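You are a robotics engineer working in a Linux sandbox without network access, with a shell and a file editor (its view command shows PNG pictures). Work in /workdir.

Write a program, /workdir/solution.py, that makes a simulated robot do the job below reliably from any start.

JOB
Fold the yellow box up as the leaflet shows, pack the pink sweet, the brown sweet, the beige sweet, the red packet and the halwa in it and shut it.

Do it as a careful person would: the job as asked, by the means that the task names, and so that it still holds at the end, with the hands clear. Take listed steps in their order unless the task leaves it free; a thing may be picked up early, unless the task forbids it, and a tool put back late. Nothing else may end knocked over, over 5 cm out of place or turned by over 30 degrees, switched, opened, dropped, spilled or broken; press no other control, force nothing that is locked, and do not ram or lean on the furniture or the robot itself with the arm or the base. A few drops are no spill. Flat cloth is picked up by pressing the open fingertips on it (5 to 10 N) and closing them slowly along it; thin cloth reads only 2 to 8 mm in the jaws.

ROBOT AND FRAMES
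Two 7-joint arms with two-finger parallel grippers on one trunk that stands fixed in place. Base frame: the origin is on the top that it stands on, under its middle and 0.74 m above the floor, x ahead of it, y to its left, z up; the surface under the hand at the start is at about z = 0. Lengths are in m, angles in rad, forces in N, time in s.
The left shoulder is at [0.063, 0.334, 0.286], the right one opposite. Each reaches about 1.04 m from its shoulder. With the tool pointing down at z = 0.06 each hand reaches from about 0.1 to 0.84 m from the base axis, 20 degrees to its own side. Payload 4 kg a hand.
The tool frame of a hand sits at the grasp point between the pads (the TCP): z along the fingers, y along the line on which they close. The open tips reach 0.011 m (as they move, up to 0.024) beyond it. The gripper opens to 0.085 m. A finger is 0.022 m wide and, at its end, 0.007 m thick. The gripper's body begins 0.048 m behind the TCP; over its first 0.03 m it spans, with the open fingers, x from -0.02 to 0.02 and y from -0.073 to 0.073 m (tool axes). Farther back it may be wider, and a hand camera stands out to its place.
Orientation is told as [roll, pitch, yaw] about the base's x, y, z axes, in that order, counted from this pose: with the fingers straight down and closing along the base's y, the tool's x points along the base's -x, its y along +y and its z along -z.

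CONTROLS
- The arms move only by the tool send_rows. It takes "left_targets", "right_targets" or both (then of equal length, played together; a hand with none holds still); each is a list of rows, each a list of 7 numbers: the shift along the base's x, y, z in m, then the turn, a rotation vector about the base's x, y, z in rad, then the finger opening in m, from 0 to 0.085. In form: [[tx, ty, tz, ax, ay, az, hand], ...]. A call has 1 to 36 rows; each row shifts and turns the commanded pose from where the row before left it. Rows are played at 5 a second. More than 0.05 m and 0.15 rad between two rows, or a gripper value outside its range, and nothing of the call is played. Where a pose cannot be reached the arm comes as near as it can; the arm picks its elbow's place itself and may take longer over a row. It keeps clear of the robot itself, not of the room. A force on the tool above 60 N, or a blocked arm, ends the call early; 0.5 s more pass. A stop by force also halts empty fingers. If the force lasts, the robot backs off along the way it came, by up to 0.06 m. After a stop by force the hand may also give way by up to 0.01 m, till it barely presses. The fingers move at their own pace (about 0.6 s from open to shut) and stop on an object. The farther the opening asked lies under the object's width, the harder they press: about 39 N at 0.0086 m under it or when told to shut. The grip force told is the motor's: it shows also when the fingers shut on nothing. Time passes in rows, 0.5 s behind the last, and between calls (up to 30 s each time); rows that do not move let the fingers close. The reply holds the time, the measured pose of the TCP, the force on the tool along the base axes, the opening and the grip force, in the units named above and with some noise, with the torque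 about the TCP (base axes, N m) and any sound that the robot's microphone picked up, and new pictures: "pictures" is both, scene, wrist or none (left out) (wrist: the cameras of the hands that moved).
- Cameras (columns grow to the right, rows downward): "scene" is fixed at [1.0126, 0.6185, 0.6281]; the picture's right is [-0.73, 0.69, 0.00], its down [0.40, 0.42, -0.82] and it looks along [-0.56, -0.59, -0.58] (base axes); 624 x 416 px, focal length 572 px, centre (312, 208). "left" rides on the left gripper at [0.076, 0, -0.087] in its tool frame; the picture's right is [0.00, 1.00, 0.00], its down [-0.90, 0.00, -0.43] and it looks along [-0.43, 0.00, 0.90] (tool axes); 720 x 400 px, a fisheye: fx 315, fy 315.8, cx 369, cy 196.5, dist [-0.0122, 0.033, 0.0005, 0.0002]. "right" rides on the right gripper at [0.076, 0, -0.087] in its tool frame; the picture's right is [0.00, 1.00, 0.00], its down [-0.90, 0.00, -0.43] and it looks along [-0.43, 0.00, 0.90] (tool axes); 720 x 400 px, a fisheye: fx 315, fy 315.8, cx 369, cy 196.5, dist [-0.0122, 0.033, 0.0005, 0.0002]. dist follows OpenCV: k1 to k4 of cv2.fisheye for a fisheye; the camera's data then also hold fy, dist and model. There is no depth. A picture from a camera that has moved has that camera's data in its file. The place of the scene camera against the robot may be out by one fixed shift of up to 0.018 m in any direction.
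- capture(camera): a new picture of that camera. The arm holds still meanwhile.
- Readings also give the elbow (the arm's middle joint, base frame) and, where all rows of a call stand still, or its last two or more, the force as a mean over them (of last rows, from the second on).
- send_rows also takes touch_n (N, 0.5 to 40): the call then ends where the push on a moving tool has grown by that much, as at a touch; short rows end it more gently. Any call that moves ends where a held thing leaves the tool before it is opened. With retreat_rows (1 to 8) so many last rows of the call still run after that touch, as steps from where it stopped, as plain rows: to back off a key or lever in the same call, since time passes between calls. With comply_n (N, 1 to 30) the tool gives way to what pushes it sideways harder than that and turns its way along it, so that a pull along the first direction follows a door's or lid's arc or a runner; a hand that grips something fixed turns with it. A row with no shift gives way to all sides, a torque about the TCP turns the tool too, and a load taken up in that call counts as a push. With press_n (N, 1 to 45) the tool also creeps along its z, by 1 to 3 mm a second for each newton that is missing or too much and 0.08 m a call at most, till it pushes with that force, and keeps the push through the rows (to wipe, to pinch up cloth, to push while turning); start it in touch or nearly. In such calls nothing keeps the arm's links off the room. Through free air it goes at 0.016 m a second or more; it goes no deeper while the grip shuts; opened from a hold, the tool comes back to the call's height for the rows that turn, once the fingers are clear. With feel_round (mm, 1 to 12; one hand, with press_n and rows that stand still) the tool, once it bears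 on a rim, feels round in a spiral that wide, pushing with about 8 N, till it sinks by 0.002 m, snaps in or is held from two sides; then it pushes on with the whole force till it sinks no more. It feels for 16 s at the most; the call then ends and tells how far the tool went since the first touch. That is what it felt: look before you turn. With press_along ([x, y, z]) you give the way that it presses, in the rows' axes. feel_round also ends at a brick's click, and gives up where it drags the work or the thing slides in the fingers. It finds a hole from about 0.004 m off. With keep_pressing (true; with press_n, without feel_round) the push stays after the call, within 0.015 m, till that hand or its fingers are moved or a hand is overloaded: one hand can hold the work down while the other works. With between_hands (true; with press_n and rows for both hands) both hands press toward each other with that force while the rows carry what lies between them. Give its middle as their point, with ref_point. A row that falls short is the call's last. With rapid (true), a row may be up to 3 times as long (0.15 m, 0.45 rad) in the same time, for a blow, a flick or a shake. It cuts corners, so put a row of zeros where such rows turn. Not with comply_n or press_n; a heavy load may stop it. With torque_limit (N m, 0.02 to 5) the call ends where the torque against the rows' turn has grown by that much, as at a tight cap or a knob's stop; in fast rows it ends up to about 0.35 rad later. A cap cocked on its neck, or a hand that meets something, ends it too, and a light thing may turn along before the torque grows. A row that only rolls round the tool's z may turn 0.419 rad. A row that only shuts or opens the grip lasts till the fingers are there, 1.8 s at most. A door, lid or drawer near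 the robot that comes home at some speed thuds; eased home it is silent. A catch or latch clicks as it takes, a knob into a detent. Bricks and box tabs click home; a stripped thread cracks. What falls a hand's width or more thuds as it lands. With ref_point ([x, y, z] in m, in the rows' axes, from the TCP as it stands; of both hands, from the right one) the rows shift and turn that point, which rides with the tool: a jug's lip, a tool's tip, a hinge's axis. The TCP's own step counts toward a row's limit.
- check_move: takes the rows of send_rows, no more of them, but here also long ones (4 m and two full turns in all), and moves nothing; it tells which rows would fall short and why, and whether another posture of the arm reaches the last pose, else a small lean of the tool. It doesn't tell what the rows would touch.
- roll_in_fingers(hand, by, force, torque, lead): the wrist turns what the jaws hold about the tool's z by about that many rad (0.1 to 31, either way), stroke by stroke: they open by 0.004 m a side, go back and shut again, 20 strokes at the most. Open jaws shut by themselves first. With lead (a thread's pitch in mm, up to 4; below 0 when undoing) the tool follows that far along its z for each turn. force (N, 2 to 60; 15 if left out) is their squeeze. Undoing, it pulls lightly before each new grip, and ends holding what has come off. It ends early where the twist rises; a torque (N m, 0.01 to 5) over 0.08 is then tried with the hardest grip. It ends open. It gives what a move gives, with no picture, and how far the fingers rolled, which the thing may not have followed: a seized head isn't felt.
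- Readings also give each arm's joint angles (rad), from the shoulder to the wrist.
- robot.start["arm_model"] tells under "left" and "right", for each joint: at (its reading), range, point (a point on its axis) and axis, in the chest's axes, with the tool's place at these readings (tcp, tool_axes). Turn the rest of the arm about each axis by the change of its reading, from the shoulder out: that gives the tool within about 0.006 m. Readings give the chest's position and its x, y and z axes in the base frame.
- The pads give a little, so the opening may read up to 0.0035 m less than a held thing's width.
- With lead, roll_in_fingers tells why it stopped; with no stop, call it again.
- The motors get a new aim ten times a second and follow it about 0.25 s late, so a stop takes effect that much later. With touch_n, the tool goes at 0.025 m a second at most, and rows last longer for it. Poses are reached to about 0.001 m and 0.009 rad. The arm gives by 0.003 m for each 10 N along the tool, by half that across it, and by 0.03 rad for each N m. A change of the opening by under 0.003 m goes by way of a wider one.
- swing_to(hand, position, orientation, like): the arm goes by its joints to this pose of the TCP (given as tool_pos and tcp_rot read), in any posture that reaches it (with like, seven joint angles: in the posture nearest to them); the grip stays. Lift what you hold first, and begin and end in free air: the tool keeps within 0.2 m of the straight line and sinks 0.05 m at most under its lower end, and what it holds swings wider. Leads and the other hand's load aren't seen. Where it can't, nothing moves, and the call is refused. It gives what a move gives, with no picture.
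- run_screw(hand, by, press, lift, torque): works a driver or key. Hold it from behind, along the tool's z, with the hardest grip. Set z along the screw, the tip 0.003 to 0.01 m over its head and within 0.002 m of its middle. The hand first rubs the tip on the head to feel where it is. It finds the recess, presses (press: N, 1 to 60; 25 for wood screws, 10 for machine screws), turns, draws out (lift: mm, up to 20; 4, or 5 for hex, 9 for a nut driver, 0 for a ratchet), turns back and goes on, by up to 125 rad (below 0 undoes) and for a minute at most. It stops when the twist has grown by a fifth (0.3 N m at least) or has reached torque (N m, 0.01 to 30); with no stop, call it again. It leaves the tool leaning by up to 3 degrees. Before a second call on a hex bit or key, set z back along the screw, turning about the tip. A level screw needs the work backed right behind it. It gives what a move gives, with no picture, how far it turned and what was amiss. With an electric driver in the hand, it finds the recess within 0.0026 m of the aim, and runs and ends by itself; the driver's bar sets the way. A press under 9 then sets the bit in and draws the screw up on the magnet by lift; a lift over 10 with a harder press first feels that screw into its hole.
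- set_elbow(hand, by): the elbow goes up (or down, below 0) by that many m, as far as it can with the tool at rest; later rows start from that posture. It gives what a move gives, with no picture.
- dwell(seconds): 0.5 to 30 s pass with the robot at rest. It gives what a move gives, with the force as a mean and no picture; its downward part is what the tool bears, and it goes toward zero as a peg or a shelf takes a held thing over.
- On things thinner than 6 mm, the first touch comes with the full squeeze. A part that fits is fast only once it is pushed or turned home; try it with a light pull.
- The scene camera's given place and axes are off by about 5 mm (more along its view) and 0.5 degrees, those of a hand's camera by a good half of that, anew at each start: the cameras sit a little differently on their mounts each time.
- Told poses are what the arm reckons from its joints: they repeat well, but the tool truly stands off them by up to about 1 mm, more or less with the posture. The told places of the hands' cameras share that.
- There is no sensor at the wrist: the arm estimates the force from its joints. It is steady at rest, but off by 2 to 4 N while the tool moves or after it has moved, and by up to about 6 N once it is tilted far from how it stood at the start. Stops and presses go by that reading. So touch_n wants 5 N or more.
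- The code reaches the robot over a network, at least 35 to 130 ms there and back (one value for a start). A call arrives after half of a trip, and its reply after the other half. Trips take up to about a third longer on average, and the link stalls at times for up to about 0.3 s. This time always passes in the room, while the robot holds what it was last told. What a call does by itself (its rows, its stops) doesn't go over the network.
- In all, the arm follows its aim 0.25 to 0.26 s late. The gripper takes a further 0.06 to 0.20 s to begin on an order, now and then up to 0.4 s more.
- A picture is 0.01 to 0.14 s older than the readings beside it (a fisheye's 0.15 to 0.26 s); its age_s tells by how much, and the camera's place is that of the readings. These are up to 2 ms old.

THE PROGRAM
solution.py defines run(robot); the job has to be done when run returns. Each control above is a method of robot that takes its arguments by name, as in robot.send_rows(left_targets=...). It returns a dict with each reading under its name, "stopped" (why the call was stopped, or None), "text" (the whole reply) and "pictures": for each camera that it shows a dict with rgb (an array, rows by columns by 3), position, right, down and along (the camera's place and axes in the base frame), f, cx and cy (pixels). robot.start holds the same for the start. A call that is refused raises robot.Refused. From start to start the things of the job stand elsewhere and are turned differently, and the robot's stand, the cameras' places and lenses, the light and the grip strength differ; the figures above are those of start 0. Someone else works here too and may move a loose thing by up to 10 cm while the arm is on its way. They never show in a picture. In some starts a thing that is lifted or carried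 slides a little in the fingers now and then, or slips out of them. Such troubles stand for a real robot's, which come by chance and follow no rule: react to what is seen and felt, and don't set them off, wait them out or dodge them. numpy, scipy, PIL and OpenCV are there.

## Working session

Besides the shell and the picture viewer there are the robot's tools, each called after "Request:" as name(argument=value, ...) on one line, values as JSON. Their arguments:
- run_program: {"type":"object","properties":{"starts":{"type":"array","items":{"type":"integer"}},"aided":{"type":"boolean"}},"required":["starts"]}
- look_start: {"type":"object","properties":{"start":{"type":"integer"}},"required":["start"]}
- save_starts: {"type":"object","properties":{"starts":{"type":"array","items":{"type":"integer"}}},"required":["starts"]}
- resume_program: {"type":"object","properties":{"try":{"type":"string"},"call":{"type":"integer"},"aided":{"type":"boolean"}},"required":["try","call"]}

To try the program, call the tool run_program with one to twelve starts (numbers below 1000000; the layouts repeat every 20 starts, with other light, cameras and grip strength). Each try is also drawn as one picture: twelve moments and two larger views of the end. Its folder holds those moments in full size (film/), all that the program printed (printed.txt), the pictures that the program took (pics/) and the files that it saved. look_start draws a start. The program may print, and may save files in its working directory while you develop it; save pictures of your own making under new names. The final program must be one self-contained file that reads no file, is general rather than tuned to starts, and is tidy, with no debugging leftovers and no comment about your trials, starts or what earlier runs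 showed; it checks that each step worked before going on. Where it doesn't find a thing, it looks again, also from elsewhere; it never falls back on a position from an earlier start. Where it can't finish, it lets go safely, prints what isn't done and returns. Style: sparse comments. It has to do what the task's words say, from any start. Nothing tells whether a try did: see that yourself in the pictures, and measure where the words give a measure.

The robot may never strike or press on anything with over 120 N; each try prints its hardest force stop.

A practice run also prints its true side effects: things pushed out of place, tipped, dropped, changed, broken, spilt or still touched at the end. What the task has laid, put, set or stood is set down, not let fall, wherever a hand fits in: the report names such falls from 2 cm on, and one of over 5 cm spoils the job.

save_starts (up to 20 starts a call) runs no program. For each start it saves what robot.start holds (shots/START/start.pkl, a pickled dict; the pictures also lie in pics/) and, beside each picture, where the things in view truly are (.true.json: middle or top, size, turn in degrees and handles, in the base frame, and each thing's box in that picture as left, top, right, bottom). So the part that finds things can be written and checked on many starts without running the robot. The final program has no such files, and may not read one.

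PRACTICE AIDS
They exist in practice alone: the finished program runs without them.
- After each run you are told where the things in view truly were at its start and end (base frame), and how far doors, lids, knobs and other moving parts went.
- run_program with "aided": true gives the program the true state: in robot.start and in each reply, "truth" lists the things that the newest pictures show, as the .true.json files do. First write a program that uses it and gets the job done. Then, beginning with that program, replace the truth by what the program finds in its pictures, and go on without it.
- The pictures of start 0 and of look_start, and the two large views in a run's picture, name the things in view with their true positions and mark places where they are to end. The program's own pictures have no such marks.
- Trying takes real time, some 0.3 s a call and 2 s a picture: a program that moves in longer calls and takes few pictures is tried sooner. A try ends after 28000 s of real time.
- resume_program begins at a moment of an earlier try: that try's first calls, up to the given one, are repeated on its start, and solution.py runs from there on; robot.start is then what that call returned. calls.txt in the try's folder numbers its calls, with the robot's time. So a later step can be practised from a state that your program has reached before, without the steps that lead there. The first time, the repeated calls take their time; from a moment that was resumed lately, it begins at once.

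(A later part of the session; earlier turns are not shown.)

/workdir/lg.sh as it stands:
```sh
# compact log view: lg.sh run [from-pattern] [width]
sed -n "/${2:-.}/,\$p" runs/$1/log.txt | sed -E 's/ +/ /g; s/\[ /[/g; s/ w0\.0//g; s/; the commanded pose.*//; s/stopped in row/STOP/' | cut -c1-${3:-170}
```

```bash
cd /workdir && cat model.py dev.py eyes_true.py
```

```text
SIDE_X, FRONT_Y, EAR_Y, WING_X, INNER_Y, LID_END = 0.0965, 0.0815, 0.0785, 0.0926, 0.136, -0.283
CARD, HINGE_Z, WALL, INNER, TAB, LID, TUCK = 0.003, 0.0015, 0.048, 0.047, 0.003, 0.1537, 0.038
PANELS = ['far side', 'near side', 'far front ear', 'near front ear', 'far back ear', 'near back ear', 'front wall', 'wall top',
          'inner wall', 'back wall', 'lid', 'far wing', 'near wing', 'flap']

Kind = namedtuple('Kind', 'width length height place')
ITEMS = {'pink sweet': Kind(0.04, 0.07, 0.02, (0.054, -0.031)), 'brown sweet': Kind(0.04, 0.07, 0.02, (0, -0.031)),
         'beige sweet': Kind(0.04, 0.07, 0.018, (-0.054, -0.031)), 'red packet': Kind(0.066, 0.046, 0.02, (0.038, 0.034)),
         'halwa': Kind(0.052, 0.052, 0.021, (-0.04, 0.035))}


class Failed(Exception):
    pass


class Box(Frame):
    def __init__(self):
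        super().__init__(0, 0, 0)
        self.angle = dict.fromkeys(PANELS, 0.0)
import time, sys, re, pickle
LOG=open('log.txt','w'); T0=time.time()
np.set_printoptions(precision=4,suppress=True,linewidth=200)
def log(*a):
    print(*a,file=LOG); LOG.flush()
CUR={'n':0}; TRUTH={}; TRUE_ITEMS={}
def trace(arms,paths,options):
    r=arms.reply; s=''
    for h in paths:
        m=arms.pose(h); a=arms.aim[h]; B=CUR.get('box') or Frame(0,0,0)
        s+=' %s%s e%.0f F%s w%.1f'%(h[0],(B.local(m.tip())*1000).round().astype(int),np.linalg.norm(m.pos-a.pos)*1000,(arms.force(h)@B.axes).round().astype(int),arms.width(h)*1000)
    extra=[l for l in r['text'].split('\n') if not re.match(r'(left_|right_|chest|clock|left joints allow|right joints allow)',l)]
    log('  %.1f %s%s'%(r['clock'],[f.name for f in __import__('traceback').extract_stack() if f.name not in('go','move','insist','trace')][-1],s),' | '.join(e[:110] for e in extra))
def tname(p):
    return 'yellow box '+{'flap':'lid flap'}.get(p,p).replace('far','left').replace('near','right').replace(' wing',' lid wing')
def absorb(things):
    sweets=[t for t in things if t['name']=='sweet']
    for t in things:
        if t['name']!='sweet': TRUTH[t['name']]=t
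        if t['name'] in ITEMS: TRUE_ITEMS[t['name']]=t
    for t in sweets:
        if t['size'][2]<0.019: TRUE_ITEMS['beige sweet']=t
    two=[t for t in sweets if t['size'][2]>=0.019]
    if len(two)==2: TRUE_ITEMS['pink sweet'],TRUE_ITEMS['brown sweet']=two
    elif two and 'pink sweet' in TRUE_ITEMS:
        TRUE_ITEMS[min(('pink sweet','brown sweet'),key=lambda n:np.linalg.norm(np.subtract(TRUE_ITEMS[n]['centre'],two[0]['centre'])))]=two[0]
    if 'yellow box' in TRUTH:
        b=TRUTH['yellow box']; CUR['box']=Frame(b['centre'][0],b['centre'][1],wrap(rad(b['yaw']+180)))
def true_angles():
    return {p:TRUTH[tname(p)]['now'] if tname(p) in TRUTH else 0. for p in PANELS}
def state(tag):
    if 'yellow box' not in TRUTH: return log('#',tag)
    b=TRUTH['yellow box']; A=true_angles(); old=CUR.get('said',{})
    log('#',tag,'(%.0f %.0f %.0f t%d)'%(b['centre'][0]*1000,b['centre'][1]*1000,deg(CUR['box'].yaw),b['tilt']),' '.join('%s=%.0f'%(''.join(w[0] for w in p.split()) if ' ' in p else p,a) for p,a in A.items() if abs(a-old.get(p,0))>=1.5))
    CUR['said']={p:(a if abs(a-old.get(p,0))>=1.5 else old.get(p,0)) for p,a in A.items()}
def is_mock(): return type(CUR['robot']).__name__=='Mock'
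def peek(tag):
    if is_mock() or 'truth' not in CUR['robot'].start: return
    absorb(CUR['robot'].capture(camera='scene').get('truth',[])); state(tag)
def record(kind,pictures,**more):
    if is_mock(): return
    CUR['n']+=1; b=CUR.get('box')
    pickle.dump(dict(kind=kind,pictures=pictures,pose=b and (*b.origin[:2],b.yaw),angles=true_angles(),items=dict(TRUE_ITEMS),**more),open('obs%03d.pkl'%CUR['n'],'wb'))
def joints(arms):
    log('   q',arms.reply['left_joint angles'],arms.reply['right_joint angles'])
def layout(robot):
    b=[t for t in robot.start['truth'] if t['name']=='yellow box'][0]
    return int(np.argmin(np.linalg.norm(np.array(LAYOUTS)-b['centre'][:2],axis=1)))
LAYOUTS=[[0.544, -0.019], [0.553, -0.084], [0.575, 0.099], [0.54, -0.046], [0.536, -0.065], [0.546, -0.129], [0.54, -0.089], [0.607, -0.142], [0.551, 0.004], [0.543, -0.017], [0.576, -0.124], [0.6, 0.009], [0.612, 0.002], [0.564, 0.013], [0.546, 0.046], [0.582, -0.095], [0.567, -0.145], [0.597, -0.001], [0.568, -0.037], [0.608, -0.094]]
def resume(robot,angles={},lift=True):
    arms,eyes,box=Arms(robot),Eyes.__new__(Eyes),Box()
    robot.start.setdefault('truth',[]); eyes.__init__(robot)
    for p,a in angles.items(): TRUTH.setdefault(tname(p),{'now':a})
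    if not is_mock():
        for c in ('scene','left','right'): absorb(robot.capture(camera=c).get('truth',[]))
    for h in HANDS:
        if arms.width(h)<0.004: arms.aim[h].opening=0
        if lift and arms.force(h)[2]>8:
            arms.go(h,arms.aim[h].shifted(Z*0.03),arms.aim[h].shifted(Z*0.06)); arms.resync(h)
    b=CUR['box']; box.put(*b.origin[:2],b.yaw); box.angle.update(true_angles()); state('resumed')
    return arms,eyes,box
class Eyes:
    def __init__(self,robot):
        self.robot=CUR['robot']=robot; absorb(robot.start['truth']); self.items={}; self.k=0
    def picture(self,hand):
        o=self.robot.capture(camera=hand)
        if not is_mock(): absorb(o.get('truth',[]))
        return dict(o['pictures'][hand],name=hand)
    def sync(self,box):
        b=CUR['box']; box.put(*b.origin[:2],b.yaw); box.angle.update(true_angles())
    def find_blank(self,box,pictures):
        record('blank',pictures); self.sync(box); state('blank'); self.k+=1
        if is_mock() and self.k>2: box.put(0.58,-0.15,0)
    def calibrate(self,box,pictures): record('calibrate',pictures)
    def follow(self,box,pictures,panels=()):
        if is_mock():
            for p in panels:
                if p.endswith(' ear') and 'side' in panels[0]: continue
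                box.angle[p]={'flap':58,'inner wall':40,'back wall':85 if 'flap' in panels else 45,'lid':71 if 'flap' in panels else 45}.get(p,87 if 'side' in p and len(panels)!=2 else 90)
            return
        record('follow',pictures,panels=panels,before=(*box.origin[:2],box.yaw,dict(box.angle))); self.sync(box); state('LOOK '+','.join(panels))
    def find_item(self,name,picture):
        record('item',[picture],name=name)
        for n,t in TRUE_ITEMS.items():
            self.items[n]=Frame(*t['centre'][:2],0 if n=='halwa' else wrap(2*rad(t['yaw']+(0 if n=='red packet' else 90)))/2)
        t=TRUE_ITEMS[name]; log('# item',name,t['centre'],t['yaw'],t['tilt'],(CUR['box'].local(t['centre'])*1000).round())
        return self.items[name]
```

```bash
cd /workdir && cat fold.py
```

```text
FOLDING_PLACE, PACKING_PLACE = Frame(0.58, -0.15, 0), Frame(0.575, -0.05, 0)
LEFT_HOLD, RIGHT_HOLD = attitude(-90, -8, 30), attitude(-270, 0, -30)
ALONG, SLANT = attitude(-180), attitude(-270, 0, -25)
SIDES = {1: 'far', -1: 'near'}
ROLL_X = 0.04


def attempts(count, failure):
    """Counts tries for a loop that leaves on success."""
    yield from range(count)
    raise Failed(failure)


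def inspect(arms, eyes, box, hand, point, *panels, axes=ALONG):
    arms.go(hand, *arms.rise(hand, min(point[2], 0.1)), in_reach(hand, box.tool(point, axes)))
    eyes.follow(box, [eyes.picture(hand)], panels)


def slide(arms, box, goal):
    """One stroke of dragging the card under two fingertips."""
    spin = np.clip(1.5 * wrap(goal.yaw - box.yaw), -rad(64), rad(64))
    shift = 1.15 * (goal.origin - box.origin)
    steps = int(max(np.linalg.norm(shift) / 0.012, abs(spin) / 0.09)) + 2
    down, stroke = {}, {}
    for hand, side, axes in (('left', 1, attitude(-90, 0, 18)), ('right', -1, attitude(-270, 0, -18))):
        tips = [box.origin + t * shift + side * 0.11 * turn(Z * spin * (t - 0.5)) @ Y + Z * CARD
                for t in np.linspace(0, 1, steps + 1)]
        touch = [against(Pose(tip - axes[:, 2] * TIP, axes, 0), Z) for tip in tips]
        down[hand] = arms.over(hand, touch[0].shifted(Z * 0.002), 0.08)
        stroke[hand] = [pressing(hand, touch[0], -14 * Z)] * 2
        stroke[hand] += [pressing(hand, b, 6 * unit(b.pos - a.pos + 1e-6) - 14 * Z) for a, b in zip(touch, touch[1:])]
        stroke[hand] += [stroke[hand][-1], touch[-1], touch[-1].shifted(Z * 0.03)]
    arms.move(**down)
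    arms.move(**stroke)


def survey(arms, eyes, box, left_yaw, right_yaw):
    poses = {}
    for hand, y, yaw in (('left', 0.1, left_yaw), ('right', -0.16, right_yaw)):
        tip = box.origin * [0, 1, 0] + [0.55, y, 0.2]
        poses[hand] = arms.rise(hand, 0.08) + [in_reach(hand, Pose(tip + Z * TIP, attitude(yaw), 0))]
    arms.move(**poses)
    return [eyes.picture(hand) for hand in HANDS]


def place_blank(arms, eyes, box):
    for _ in attempts(12, 'the blank cannot be slid to a free place'):
        pictures = survey(arms, eyes, box, -90, -270)
        eyes.find_blank(box, pictures)
        if np.linalg.norm(box.origin - FOLDING_PLACE.origin) < 0.008 and abs(box.yaw) < rad(3):
            break
        slide(arms, box, FOLDING_PLACE)
    eyes.calibrate(box, pictures + survey(arms, eyes, box, -180, -180))


def hold(arms, hand, box, point, axes, force, height=0.08, **other):
    touch = against(box.tool([*point, CARD], axes), Z)
    firm = pressing(hand, touch, box.axes @ force)
    arms.move(**{hand: arms.over(hand, touch.shifted(Z * 0.002), height) + between(touch, firm, 0.008)}, **other)


class Crease:
    """A level fold line, worked with the narrow side of the shut fingers."""

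    def __init__(self, hand, box, hinge, out, reach, axes):
        self.hand, self.box, self.out, self.reach, self.axes = hand, box, out, reach, axes
        self.hinge = np.array([*hinge, HINGE_Z])

    def place(self, point, force=(0, 0, 0)):
        pose = self.box.tool(self.hinge + point, self.axes, x=-0.011 * np.sign(self.axes[:, 0] @ self.out))
        return pressing(self.hand, pose, self.box.axes @ force)

    def at(self, angle, radius, inward=0.0, onward=0.0):
        along = self.out * np.cos(rad(angle)) + Z * np.sin(rad(angle))
        across = Z * np.cos(rad(angle)) - self.out * np.sin(rad(angle))
        return self.place(radius * along - CARD / 2 * across, onward * across - inward * along)

    def beside(self, angle):
        r, a = self.reach, rad(angle)
        return self.place(self.out * (r * np.cos(a) + CARD / 2 * np.sin(a)) + Z * max(0.002, r * np.sin(a) - 0.012),
                          -4 * self.out)


def prise(arms, crease, force, top=50):
    """Lifts a flat panel by friction on its edge, and lets it spring back to a slant."""
    hand, r = crease.hand, crease.reach
    poses = arms.over(hand, crease.at(0, r + 0.007).shifted(Z * 0.002), 0.08)
    poses += [crease.at(0, r + 0.007, 0, -3), crease.at(0, r + 0.003, 0, -3)]
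    poses += [crease.at(0, r, force * t, -3) for t in (0, 0.3, 0.6, 1, 1)]
    arms.go(hand, *poses)
    arms.go(hand, *[crease.at(a, r, force, min(a / 4, 4)) for a in np.linspace(0, top, 14)])
    arms.go(hand, crease.at(top, r + 0.008), crease.at(top / 2, r + 0.008), crease.at(4, r + 0.008))


def fold_over(arms, crease, angle, force, seconds):
    """Bends a slanting panel far past its place and holds it there, since it springs back."""
    hand, radius = crease.hand, crease.reach - 0.012
    arc = np.linspace(90, angle, 8)
    arms.go(hand, *[crease.beside(a) for a in range(2, 90, 6)],
            *[crease.at(a, radius, 0, np.interp(a, [angle - 15, angle], [7, force])) for a in arc])
    arms.robot.dwell(seconds=seconds)
    peek('over')
    back = [crease.at(a, radius) for a in np.linspace(angle - 15, 0.6 * angle - 20, 6)]
    arms.go(hand, *back, back[-1].shifted(Z * 0.04))


def raise_sides(arms, eyes, box):
    for side, name in SIDES.items():
        panel = name + ' side'
        crease = Crease('right', box, (side * SIDE_X, -0.005), side * X, WALL, attitude(-180, -5 if side > 0 else 0))
        hold(arms, 'left', box, (-side * 0.045, 0.025), LEFT_HOLD, [side * 8, 0, -35])
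        for attempt in attempts(4, f'the {panel} does not stay up'):
            arms.go('right', box.tool([side * 0.15, -0.07, 0.11], crease.axes))
            if box.angle[panel] < 12:
                prise(arms, crease, 17 + attempt)
            elif box.angle[panel] > 60:
                arms.go('right', *arms.over('right', crease.at(20, WALL + 0.008), 0.08))
            fold_over(arms, crease, 150 + 2 * attempt, 17, 6)
            inspect(arms, eyes, box, 'right', (-0.01, -0.07, 0.15), panel, name + ' front ear', name + ' back ear')
            if box.angle[panel] > 84:
                break


def fold_ear(arms, hand, box, side, end, angle):
    axes = attitude(-180, side * 4, end * 24)
    poses = []
    for a in rad([-50, -35, -20, *np.arange(0, angle - 3, 9), angle, angle - 25, angle - 50, angle - 75]):
        along = end * Y * np.cos(a) - side * X * np.sin(a)
        normal = side * X * np.cos(a) + end * Y * np.sin(a)
        height = np.interp(deg(a), [25, 80], [0.012, 0.026])
        point = np.array([side * (SIDE_X + 0.002), end * EAR_Y, height]) + along * 0.04 + normal * CARD / 2
        poses.append(against(box.tool(point, axes), box.axes @ normal))
    arms.go(hand, *arms.over(hand, poses[0], 0.075), *poses[1:-3])
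    arms.robot.dwell(seconds=4)
    peek('ear over')
    arms.go(hand, *poses[-3:], poses[-1].shifted(Z * 0.05))


def fold_ears(arms, eyes, box, hand, end):
    ears = {side: f"{name} {'front' if end > 0 else 'back'} ear" for side, name in SIDES.items()}
    for attempt in attempts(3, 'the ears do not stay in'):
        for side in (-1, 1):
            if box.angle[ears[side]] < 74:
                fold_ear(arms, hand, box, side, end, 146 + 4 * attempt)
        inspect(arms, eyes, box, hand, (-0.03, end * 0.1, 0.14), *ears.values(), 'far side', 'near side')
        if min(box.angle[ear] for ear in ears.values()) >= 74:
            break


def nudge_side(arms, box, side, depth):
    def at(x):
        return against(box.tool([side * x, 0.05, 0.03], attitude(-180, side * 4, 24)), box.axes @ (side * X))
    inner = at(SIDE_X - depth)
    arms.go('left', *arms.over('left', at(0.118), 0.075), *between(at(0.118), inner, 0.005), inner, inner,
            at(0.11), at(0.11).above(0.075))


def turn_ears_in(arms, eyes, box):
    fold_ears(arms, eyes, box, 'right', -1)
    arms.move(left=arms.rise('left', 0.085) + [box.tool([-0.11, 0.12, 0.085], attitude(-180, 0, 24))],
              right=[box.tool([0, -0.1, 0.11], RIGHT_HOLD)])
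    hold(arms, 'right', box, (0, -0.03), RIGHT_HOLD, [0, 0, -25])
    fold_ears(arms, eyes, box, 'left', 1)
    for attempt in attempts(4, 'the sides lean outward'):
        leaning = [side for side, name in SIDES.items() if box.angle[name + ' side'] < (88 if attempt < 2 else 85)]
        if not leaning:
            break
        for side in leaning:
            nudge_side(arms, box, side, 0.003 + 0.004 * attempt)
        inspect(arms, eyes, box, 'left', (-0.03, 0.1, 0.14), 'far side', 'near side')


def fork(box, x, inner, outer, force=(0, 0, 0)):
    """The open left fingers with their tips at two points (y, z) of the box."""
    dy, dz = np.subtract(outer, inner)
    opening = np.hypot(dy, dz)
    pose = box.tool([x, *inner], attitude(-180, 0, deg(np.arctan2(-dz, dy))), opening, y=opening / 2)
    return pressing('left', pose, box.axes @ force)


def crease_inner_wall(arms, eyes, box):
    """With the narrow wall top pinned down, all the bend goes into the inner wall's own crease."""
    crease = Crease('left', box, (0.053, INNER_Y), Y, INNER + TAB, attitude(-90, 0, 4))
    arms.go('left', box.tool([0.06, 0.24, 0.11], crease.axes))
    hold(arms, 'right', box, (-0.06, INNER_Y - 0.0125), attitude(-270, -16, -1), [0, 6, -35])
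    peek('pinned')
    for attempt in attempts(4, 'the inner wall does not lift'):
        if box.angle['inner wall'] < 12:
            prise(arms, crease, 18 + attempt)
            peek('prised')
        else:
            arms.go('left', *arms.over('left', crease.at(4, crease.reach + 0.008), 0.08))
        arms.go('left', *[crease.beside(a) for a in range(2, 83, 5)])
        arms.robot.dwell(seconds=5)
        peek('over')
        arms.go('left', *[crease.beside(a) for a in (65, 50, 35)], crease.at(20, crease.reach + 0.02))
        inspect(arms, eyes, box, 'left', (0.05, 0.24, 0.1), 'inner wall', axes=crease.axes)
        if box.angle['inner wall'] > 30:
            break


def roll_front(arms, box):
    """One fingertip leads the inner wall up and over; the other comes down behind the front wall."""
    def lead(hinge_z, radius, angle, opening):
        point = [ROLL_X, FRONT_Y + radius * np.cos(rad(angle)), hinge_z + radius * np.sin(rad(angle))]
        return box.tool(point, attitude(-180, 0, 35), opening, y=opening / 2 + 0.007)

    def straddle(inner, outer, force):
        return fork(box, ROLL_X, np.array(inner) / 1000, np.array(outer) / 1000, -force * Z)

    arms.go('left', *arms.over('left', lead(0.0095, 0.112, 0, 0), 0.07), lead(0.0095, 0.095, 0, 0),
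            *[lead(HINGE_Z, np.interp(a, [8, 25], [0.083, 0.077]), a, np.interp(a, [45, 100], [0, 0.042])) for a in range(8, 114, 5)])
    peek('front 90')
    arms.robot.dwell(seconds=2)
    arms.insist('left', lead(HINGE_Z + WALL, 0.04, 148, 0.042), straddle((45, 64), (85, 38), 3))
    peek('rolled 160')
    for stage in (((44, 53), (86, 30), 5), ((46, 42), (85, 26), 5), ((53, 29), (84, 25), 4)):
        arms.insist('left', straddle(*stage), step=0.003)
        peek('rolled')
        if np.linalg.norm(arms.lag('left')) > 0.011:
            return False
    arms.insist('left', straddle((58, 23), (84, 23), 2), straddle((62, 19), (84, 19), 0), straddle((66, 16), (84, 16), 0))
    peek('rolled 250')
    return True


def latch_front(arms, box):
    """The left fingers keep the double wall together while the right ones press its tabs into their slots."""
    def squeeze(opening):
        return box.tool([ROLL_X, 0.078, 0.016], ALONG, opening)

    def press(hand, top, forces):
        for force in forces:
            if arms.clicks < heard + 2:
                arms.insist(hand, *[pressing(hand, top, box.axes @ [0, -0.1 * force, -force])] * 4, step=0.004)
                peek('press %d' % force)

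    axes = attitude(-270, -15, -15)
    right_top = against(box.tool([-0.075, 0.079, 0.052], axes), Z)
    heard = arms.clicks
    arms.insist('left', squeeze(0.014), squeeze(0.007), squeeze(0.007))
    peek('squeezed')
    arms.go('right', *arms.rise('right', 0.075), box.tool([-0.075, -0.02, 0.08], axes),
            right_top.shifted(Z * 0.02), right_top.shifted(Z * 0.004))
    press('right', right_top, [20])
    arms.insist('left', squeeze(0.0105))
    press('right', right_top, [32, 42])
    arms.insist('left', squeeze(0.05))
    arms.go('left', squeeze(0.05).above(0.075))
    peek('left off')
    if arms.clicks < heard + 2:
        left_top = box.tool([0.05, 0.077, 0.052], ALONG)
        arms.go('left', left_top.shifted(Z * 0.02), left_top.shifted(Z * 0.02), left_top.shifted(Z * 0.004))
        press('right', right_top, [35])
        press('left', left_top, [15, 28, 40])
        arms.go('left', *arms.rise('left', 0.08))
    arms.go('right', right_top, right_top.shifted(Z * 0.02), right_top.shifted(box.axes @ [-0.02, -0.09, 0.04]), step=0.015)
    return arms.clicks > heard


def fold_front(arms, eyes, box):
    crease_inner_wall(arms, eyes, box)
    hold(arms, 'right', box, (0, -0.02), RIGHT_HOLD, [0, 4, -30])
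    if not roll_front(arms, box):
        raise Failed('the inner wall jams')
    latched = latch_front(arms, box)
    box.angle.update({'front wall': 90, 'wall top': 80, 'inner wall': 100, 'far front ear': 90, 'near front ear': 90})
    arms.go('right', box.tool([-0.1, -0.16, 0.1], ALONG))
    inspect(arms, eyes, box, 'left', (-0.02, 0.06, 0.15), 'front wall')
    if not latched:
        raise Failed('the tabs do not click home')


def carry(arms, eyes, box, goal):
    def grip(frame, opening):
        return frame.tool([ROLL_X, 0.078, 0.025], ALONG, opening)
    for _ in attempts(3, 'the box cannot be slid to the tray'):
        arms.go('left', *arms.over('left', grip(box, 0.04), 0.07), grip(box, 0), grip(box, 0))
        arms.insist('left', grip(goal, 0), step=0.015)
        arms.insist('left', grip(goal, 0.04))
        box.put(*goal.origin[:2], goal.yaw)
        inspect(arms, eyes, box, 'left', (-0.02, 0.02, 0.15))
        if np.linalg.norm(box.origin - goal.origin) < 0.015:
            break
```

```bash
cd /workdir && cat lid.py pack.py exp.py
```

```text
def ray(angle):
    return Z * np.sin(rad(angle)) - Y * np.cos(rad(angle))


def lid_hinge(wall):
    return np.array([0, -FRONT_Y, HINGE_Z]) + WALL * ray(wall)


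def corner(box, point, force=(0, 0, 0)):
    return pressing('right', box.tool(point, SLANT, x=-0.011), box.axes @ force)


def on_lid(box, wall, lid, radius, force=(0, 0, 0)):
    normal = -ray(wall + lid + 90)
    pose = against(box.tool(lid_hinge(wall) + radius * ray(wall + lid) + normal * CARD / 2, SLANT), box.axes @ normal)
    return pressing('right', pose, box.axes @ force)


def crease_lid(arms, eyes, box):
    """Creases the wings to stand by themselves, and the flap less, so that its spring will hold the lid."""
    lid_hold, view = attitude(-90, -8, 28), (-0.02, -0.29, 0.15)
    for side, name in SIDES.items():
        panel, crease = name + ' wing', Crease('right', box, (side * WING_X, -0.222), side * X, TUCK, ALONG)
        hold(arms, 'left', box, (-side * 0.045, -0.185), lid_hold, [side * 11, 0, -45], right=[box.tool(view, ALONG)])
        eyes.follow(box, [eyes.picture('right')])
        for attempt in attempts(4, f'the {panel} does not stay up'):
            arms.go('right', box.tool([side * 0.15, -0.28, 0.09], ALONG))
            if box.angle[panel] < 12:
                prise(arms, crease, 15 + attempt)
            else:
                arms.go('right', *arms.over('right', crease.at(4, TUCK + 0.008), 0.08))
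            fold_over(arms, crease, 175, 12, 6)
            inspect(arms, eyes, box, 'right', view, panel)
            if box.angle[panel] > 88:
                break
    crease = Crease('right', box, (0, LID_END), -Y, TUCK, attitude(-270))
    hold(arms, 'left', box, (0, -0.185), lid_hold, [0, -11, -45], right=[box.tool([0, -0.34, 0.1], crease.axes)])
    for attempt in attempts(4, 'the flap does not stay up'):
        if box.angle['flap'] < 12:
            prise(arms, crease, 16 + attempt)
        else:
            arms.go('right', *arms.over('right', crease.at(4, TUCK + 0.008), 0.08))
        fold_over(arms, crease, 97 + 3 * attempt, 7, 4)
        inspect(arms, eyes, box, 'right', (-0.02, -0.31, 0.12), 'flap')
        if box.angle['flap'] > 45:
            break


def hold_front(arms, box, force):
    top = box.tool([0, 0.087, 0.0495], LEFT_HOLD)
    arms.go('left', *arms.over('left', top.shifted(Z * 0.004), 0.08), *between(top, pressing('left', top, box.axes @ force), 0.008))
    return top


def lift_lid(arms, box):
    """Takes the standing flap between the fingers and swings the lid up by it."""
    flap = box.angle['flap']

    def pinch(lid, opening, off=0.0):
        point = lid_hinge(0) + LID * ray(lid) + (0.035 + off) * ray(lid + flap)
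        return Pose(box.world(point), box.axes @ attitude(-180, 0, lid + flap - 90), opening)
    arms.go('right', pinch(0, 0.03, 0.05), pinch(0, 0.03), pinch(0, 0.03), pinch(0, 0))
    peek('pinched')
    arms.go('right', *[pinch(a, 0) for a in range(4, 57, 4)])
    peek('lifted')
    arms.go('right', pinch(40, 0), pinch(28, 0), pinch(24, 0.04), pinch(24, 0.04), pinch(24, 0.04, 0.04))


def lever_back(arms, box):
    """Stands the lid up, then lifts the back wall by a push at the lid's root."""
    def at(wall, force):
        point = lid_hinge(wall) + [0, -0.0015, np.interp(wall, [30, 60], [0.009, 0.003])]
        return corner(box, point, -force * ray(wall) + min(3, wall / 3) * ray(wall + 90))
    hinge = lid_hinge(0)
    arms.go('right', corner(box, [0, -0.33, 0.13]), corner(box, [0, -0.33, 0.015]),
            *[corner(box, hinge + 0.138 * ray(a)) for a in range(6, 91, 6)])
    arms.go('right', corner(box, hinge + [0, -0.002, 0.02]), at(0, 0), step=0.02)
    arms.go('right', at(0, 5), at(0, 10), at(0, 13), at(0, 13), *[at(b, np.interp(b, [25, 65], [13, 3])) for b in range(4, 69, 4)])
    peek('back 68')
    arms.go('right', on_lid(box, 75, 50, 0.011), on_lid(box, 85, 50, 0.01), step=0.005)
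    arms.robot.dwell(seconds=4)
    peek('back up')
    arms.go('right', *[at(b, 0) for b in (70, 55, 40, 25)], corner(box, [0, -0.17, 0.03]))


def raise_back(arms, eyes, box):
    for _ in attempts(3, 'the back wall does not stay up'):
        hold_front(arms, box, [0, -7, -35])
        if box.angle['back wall'] + box.angle['lid'] < 10:
            lift_lid(arms, box)
        lever_back(arms, box)
        inspect(arms, eyes, box, 'left', (0, 0.14, 0.15), 'back wall', 'lid', axes=attitude(-90))
        if box.angle['back wall'] > 25:
            break


def shut(arms, eyes, box):
    """The right hand leans the back wall home; the left takes the lid's front edge in a fork and tucks the flap in."""
    def on_top(wall, slope, clear=0.0):
        return (lid_hinge(wall) + (LID - 0.022) * ray(slope) - (CARD / 2 + clear) * ray(slope + 90))[1:]

    def tuck(wall, slope, flap, push=0.0, clear=0.0):
        outer = lid_hinge(wall) + LID * ray(slope) + 0.022 * ray(slope + flap) - (CARD / 2 + clear) * ray(slope + flap + 90)
        return fork(box, 0, on_top(wall, slope, clear), outer[1:], [0, -push, -push / 2])

    def lower(slope, lean, opening):
        return fork(box, 0, on_top(89, slope), on_top(89, slope) + opening * ray(180 + lean)[1:], -2 * Z)

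    top = hold_front(arms, box, [0, -5, -25])
    arms.go('right', on_lid(box, 20, 30, 0.014), on_lid(box, 35, 35, 0.012))
    arms.go('right', on_lid(box, 50, 42, 0.012), on_lid(box, 70, 50, 0.011, 2 * ray(210)), on_lid(box, 90, 55, 0.008, 4 * ray(235)),
            step=0.005)
    arms.go('right', on_lid(box, 90, 65, 0.0, [0, 8, -18]), step=0.004)
    peek('firm')
    arms.go('left', top, top.shifted(box.axes @ [0, 0.01, 0.006]), top.shifted(box.axes @ [0, 0.05, 0.02]), step=0.012)
    inspect(arms, eyes, box, 'left', (0, 0.15, 0.14), 'back wall', 'lid', 'flap')
    wall, flap = box.angle['back wall'], box.angle['flap']
    slope = wall + box.angle['lid']
    first = tuck(wall, slope, flap, clear=0.012)
    arms.go('left', first.shifted(box.axes @ [0, 0.06, 0.03]), first.shifted(box.axes @ [0, 0.005, 0.02]), first)
    arms.go('left', tuck(wall, slope, flap), tuck(86, 158, 85, 2), tuck(87, 160, 108, 4), step=0.004)
    peek('bent')
    arms.insist('left', tuck(87, 164, 108, 4), tuck(87, 168, 108, 4), step=0.004)
    peek('tucked')
    arms.insist('left', lower(169, 25, 0.034), lower(170, 5, 0.034), step=0.004)
    arms.insist('left', lower(174, 0, 0.034), step=0.004)
    arms.insist('left', lower(177, 0, 0.02), lower(180, 0, 0.001), step=0.004)
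    arms.robot.dwell(seconds=2)
    peek('shut')
    arms.move(left=[lower(160, 0, 0.001), box.tool([0, 0.13, 0.13], ALONG)], right=arms.rise('right', 0.1) + [corner(box, [0, -0.16, 0.12])])
    arms.robot.dwell(seconds=5)
    inspect(arms, eyes, box, 'left', (0, 0.13, 0.13), 'back wall', 'lid')


GRIP_LEAN = 8
SQUEEZE = [0.002]


def over_item(item, tip_z, opening, lean=GRIP_LEAN):
    axes = turn(Z * item.yaw) @ attitude(-90, 0, lean)
    return Pose([*item.origin[:2], tip_z] - axes[:, 2] * tip_length(opening), axes, opening)


def pack_item(arms, eyes, box, name):
    kind = ITEMS[name]
    item = eyes.items[name]
    wide = min(0.085, kind.width + 0.022)
    arms.go('left', *arms.rise('left', 0.09), over_item(item, 0.1, wide))
    item = eyes.find_item(name, eyes.picture('left'))
    arms.go('left', over_item(item, 0.045, wide))
    item = eyes.find_item(name, eyes.picture('left'))
    arms.go('left', over_item(item, 0.03, wide), over_item(item, 0.0125, wide), step=0.008)
    arms.go('left', *[over_item(item, 0.0125, kind.width - SQUEEZE[0])] * 2)
    log('   grip', name, arms.width('left'), arms.reply['left_grasp_force'])
    place = Frame(*box.world([*kind.place, 0])[:2], box.yaw)
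    tight = kind.width - SQUEEZE[0]
    arms.go('left', over_item(item, 0.04, tight), over_item(item, 0.072, tight), over_item(place, 0.072, tight), step=0.03)
    eyes.find_item(name, eyes.picture('left'))
    arms.go('left', over_item(place, 0.0113, tight), step=0.01)
    arms.go('left', *[over_item(place, 0.0113, kind.width + 0.006)] * 2, over_item(place, 0.03, kind.width + 0.006), over_item(place, 0.1, kind.width + 0.006))
    eyes.find_item(name, eyes.picture('left'))


def pack(arms, eyes, box):
    for x, y in ((0.47, 0.22), (0.45, 0.36)):
        arms.go('left', Pose([x, y, 0.2], attitude(-90), 0.085))
        eyes.find_item('halwa', eyes.picture('left'))
    for name in ITEMS:
        pack_item(arms, eyes, box, name)
    inspect(arms, eyes, box, 'left', (0, 0.08, 0.14), axes=attitude(-90))


def get_ready(arms):
    posture = [0.2, 0.5, 0, 1.5, 0, 1.2, -1.2]
    ready = Pose([0.5, 0.2, 0.27], attitude(-90), 0)
    arms.move(left=[arms.aim['left'].opened(0)], right=[Pose([0.52, -0.2, 0.26], attitude(-180), 0)])
    try:
        arms.swing('left', ready, posture)
    except arms.robot.Refused as e:
        log('REFUSED', e)
        arms.go('left', Pose([0.5, 0.3, 0.33], attitude(-45), 0))
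        arms.swing('left', ready, posture)
    joints(arms)


def run(robot):
    arms, eyes, box = Arms(robot), Eyes(robot), Box()
    SQUEEZE[0] = [0.002, 0.004, 0.008][layout(robot) % 3]
    try:
        eyes.find_blank(box, [robot.start['pictures']['scene']])
        get_ready(arms)
        place_blank(arms, eyes, box)
        raise_sides(arms, eyes, box)
        turn_ears_in(arms, eyes, box)
        fold_front(arms, eyes, box)
        carry(arms, eyes, box, PACKING_PLACE)
        crease_lid(arms, eyes, box)
        raise_back(arms, eyes, box)
        pack(arms, eyes, box)
        shut(arms, eyes, box)
    except Failed as failure:
        log('FAILED', failure)
        print('Not done:', failure)
    log('real', time.time() - T0)
def run(robot):
    arms,eyes,box=resume(robot,{p:85 for p in PANELS[:6]})
    if is_mock(): box.put(0.58,-0.15,0); arms.aim['right']=box.tool([0,-0.03,0.06],RIGHT_HOLD)
    try:
        fold_front(arms, eyes, box)
        carry(arms, eyes, box, PACKING_PLACE)
        crease_lid(arms, eyes, box)
        raise_back(arms, eyes, box)
        pack(arms, eyes, box)
        shut(arms, eyes, box)
    except Failed as failure:
        log('FAILED', failure)
```

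```bash
cd /workdir && ls runs | tail -12 && sh lg.sh 031_start11 . 200 | head -80 && cat runs/031_start11/calls.txt | sed -n 55,125p | cut -c1-120
```

```text
025_start11
026_start11
027_start11
028_start11
029_start11
030_start0
030_start11
030_start18
030_start2
030_start4
030_start7
031_start11
 161.5 resume r[-7 -33 49] e20 F[-1 2 -2] 
# resumed (575 -151 0 t0) fs=92 ns=92 ffe=83 nfe=81 fbe=82 nbe=83
 164.7 crease_inner_wall l[60 241 109] e2 F[-2 -1 0] 
 168.0 hold r[-61 124 3] e21 F[-2 -6 35] 
# pinned (573 -152 0 t0) 
 171.5 prise l[58 194 1] e12 F[2 13 2] 
 174.9 prise l[51 170 32] e1 F[-1 -1 -3] 
 176.3 prise l[56 207 3] e1 F[-1 0 0] 
# prised (569 -155 -1 t0) 
 180.4 crease_inner_wall l[56 158 39] e1 F[0 -1 -1] 
# over (569 -155 -1 t0) 
 187.5 crease_inner_wall l[55 218 23] e1 F[0 0 0] 
 189.1 inspect l[52 245 100] e0 F[-1 -2 -1] 
# LOOK inner wall (569 -155 -1 t0) 
 192.6 prise l[56 193 1] e13 F[2 13 2] 
 196.0 prise l[54 178 33] e12 F[4 10 1] 
 197.2 prise l[53 206 3] e1 F[-1 0 0] 
# prised (564 -158 -3 t0) iw=11
 201.3 crease_inner_wall l[52 157 38] e0 F[-1 0 -1] 
# over (564 -158 -3 t0) iw=13
 208.6 crease_inner_wall l[51 219 23] e1 F[0 -1 -1] 
 210.0 inspect l[47 245 100] e1 F[0 -3 -1] 
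# LOOK inner wall (564 -158 -3 t0) 
 212.9 crease_inner_wall l[54 205 4] e1 F[-1 0 1] 
 216.9 crease_inner_wall l[54 156 40] e5 F[0 6 1] 
# over (564 -158 -4 t0) wt=7 iw=74
 224.2 crease_inner_wall l[50 214 24] e1 F[0 -1 -3] 
 226.3 inspect l[47 240 100] e1 F[0 1 0] 
# LOOK inner wall (564 -158 -4 t0) wt=1 iw=41
 230.1 hold r[-1 -19 8] e20 F[-4 -3 33] 
 237.9 roll_front l[41 104 66] e2 F[-1 3 2] w33.6 
 240.1 roll_front l[41 74 60] e4 F[-1 1 5] w41.9 
# front 90 (564 -158 -4 t0) fs=87 ns=86 ffe=89 nfe=89 fw=82 wt=7 iw=67
 244.7 roll_front l[41 68 53] e5 F[-2 5 6] w49.9 
# rolled 160 (564 -158 -4 t0) ffe=90 nfe=90 fw=91 wt=10
 246.2 roll_front l[41 69 43] e6 F[-1 6 6] w51.5 
# rolled (564 -158 -4 t0) wt=14 iw=87
 247.5 roll_front l[41 72 37] e8 F[-4 9 8] w47.7 
# rolled (564 -158 -4 t0) ffe=98 nfe=96 wt=19 iw=102
 248.9 roll_front l[42 79 29] e11 F[-3 15 7] w40.8 
# rolled (564 -158 -4 t0) ffe=91 nfe=91 wt=44 iw=113
 250.2 roll_front l[42 79 28] e11 F[-4 10 15] w37.1 
# rolled 250 (564 -158 -4 t0) ns=87 wt=51
 256.3 latch_front l[43 81 24] e7 F[-3 5 11] w34.7 
# squeezed (564 -158 -4 t0) wt=57 iw=119
 259.3 latch_front r[-75 79 60] e1 F[0 1 -1] 
 261.5 press r[-76 77 55] e12 F[0 3 19] 
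# press 20 (564 -162 -4 t0) wt=69 iw=107
 267.6 latch_front l[42 80 23] e7 F[0 -1 6] w34.7 
 269.4 press r[-76 81 54] e20 F[-2 3 34] 
# press 32 (564 -162 -4 t0) 
 271.1 press r[-76 81 54] e25 F[-3 3 42] 
# press 42 (564 -162 -4 t0) 
 272.6 latch_front l[40 82 16] e1 F[-1 0 -2] w50.9 
 273.6 latch_front l[40 83 75] e1 F[-1 -1 -2] w50.4 
# left off (564 -162 -4 t0) 
 275.4 latch_front l[50 81 56] e1 F[2 0 -2] 
 276.8 press r[-76 81 54] e23 F[-2 3 38] 
# press 35 (564 -162 -4 t0) 
 279.0 press l[49 82 51] e10 F[0 2 11] 
# press 15 (564 -163 -4 t0) 
 280.9 press l[50 82 51] e18 F[0 3 19] 
# press 28 (564 -163 -4 t0) 
 282.8 press l[49 82 51] e26 F[2 3 29] 
# press 40 (564 -163 -4 t0) 
 284.4 latch_front l[50 83 80] e1 F[0 0 -1] 
 287.3 latch_front r[-95 -6 97] e1 F[-1 0 -2] 
 290.5 fold_front r[-100 -155 101] e1 F[-1 0 -1] 
 292.1 inspect l[-20 65 150] e0 F[0 -1 -1] 
# LOOK front wall (564 -163 -4 t0) ffe=86 nfe=86 fw=52 wt=40 iw=70
FAILED the tabs do not click home
55 145.6 s send_rows
56 148.2 s send_rows
57 148.3 s capture
58 153.1 s send_rows
59 158.2 s send_rows
60 160.0 s send_rows
61 160.1 s capture
62 160.3 s capture
63 160.4 s capture
64 160.5 s capture
65 161.5 s send_rows
66 164.7 s send_rows
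67 168.0 s send_rows
68 168.1 s capture
69 171.5 s send_rows
70 174.9 s send_rows
71 176.3 s send_rows
72 176.4 s capture
73 180.4 s send_rows
74 186.0 s dwell
75 186.1 s capture
76 187.5 s send_rows
77 189.1 s send_rows
78 189.2 s capture
79 192.6 s send_rows
80 196.0 s send_rows
81 197.2 s send_rows
82 197.3 s capture
83 201.3 s send_rows
84 206.9 s dwell
85 207.0 s capture
86 208.6 s send_rows
87 210.0 s send_rows
88 210.1 s capture
89 212.9 s send_rows
90 216.9 s send_rows
91 222.5 s dwell
92 222.6 s capture
93 224.2 s send_rows
94 226.3 s send_rows
95 226.5 s capture
96 230.1 s send_rows
97 237.9 s send_rows
98 240.1 s send_rows
99 240.2 s capture
100 242.8 s dwell
101 244.7 s send_rows
102 244.8 s capture
103 246.2 s send_rows
104 246.3 s capture
105 247.5 s send_rows
106 247.6 s capture
107 248.9 s send_rows
108 248.9 s capture
109 250.2 s send_rows
110 250.3 s capture
111 256.3 s send_rows
112 256.4 s capture
113 259.3 s send_rows
114 261.5 s send_rows
115 261.6 s capture
116 267.6 s send_rows
117 269.4 s send_rows
118 269.5 s capture
119 271.1 s send_rows
120 271.2 s capture
121 272.6 s send_rows
122 273.6 s send_rows
123 273.7 s capture
124 275.4 s send_rows
125 276.8 s send_rows
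```

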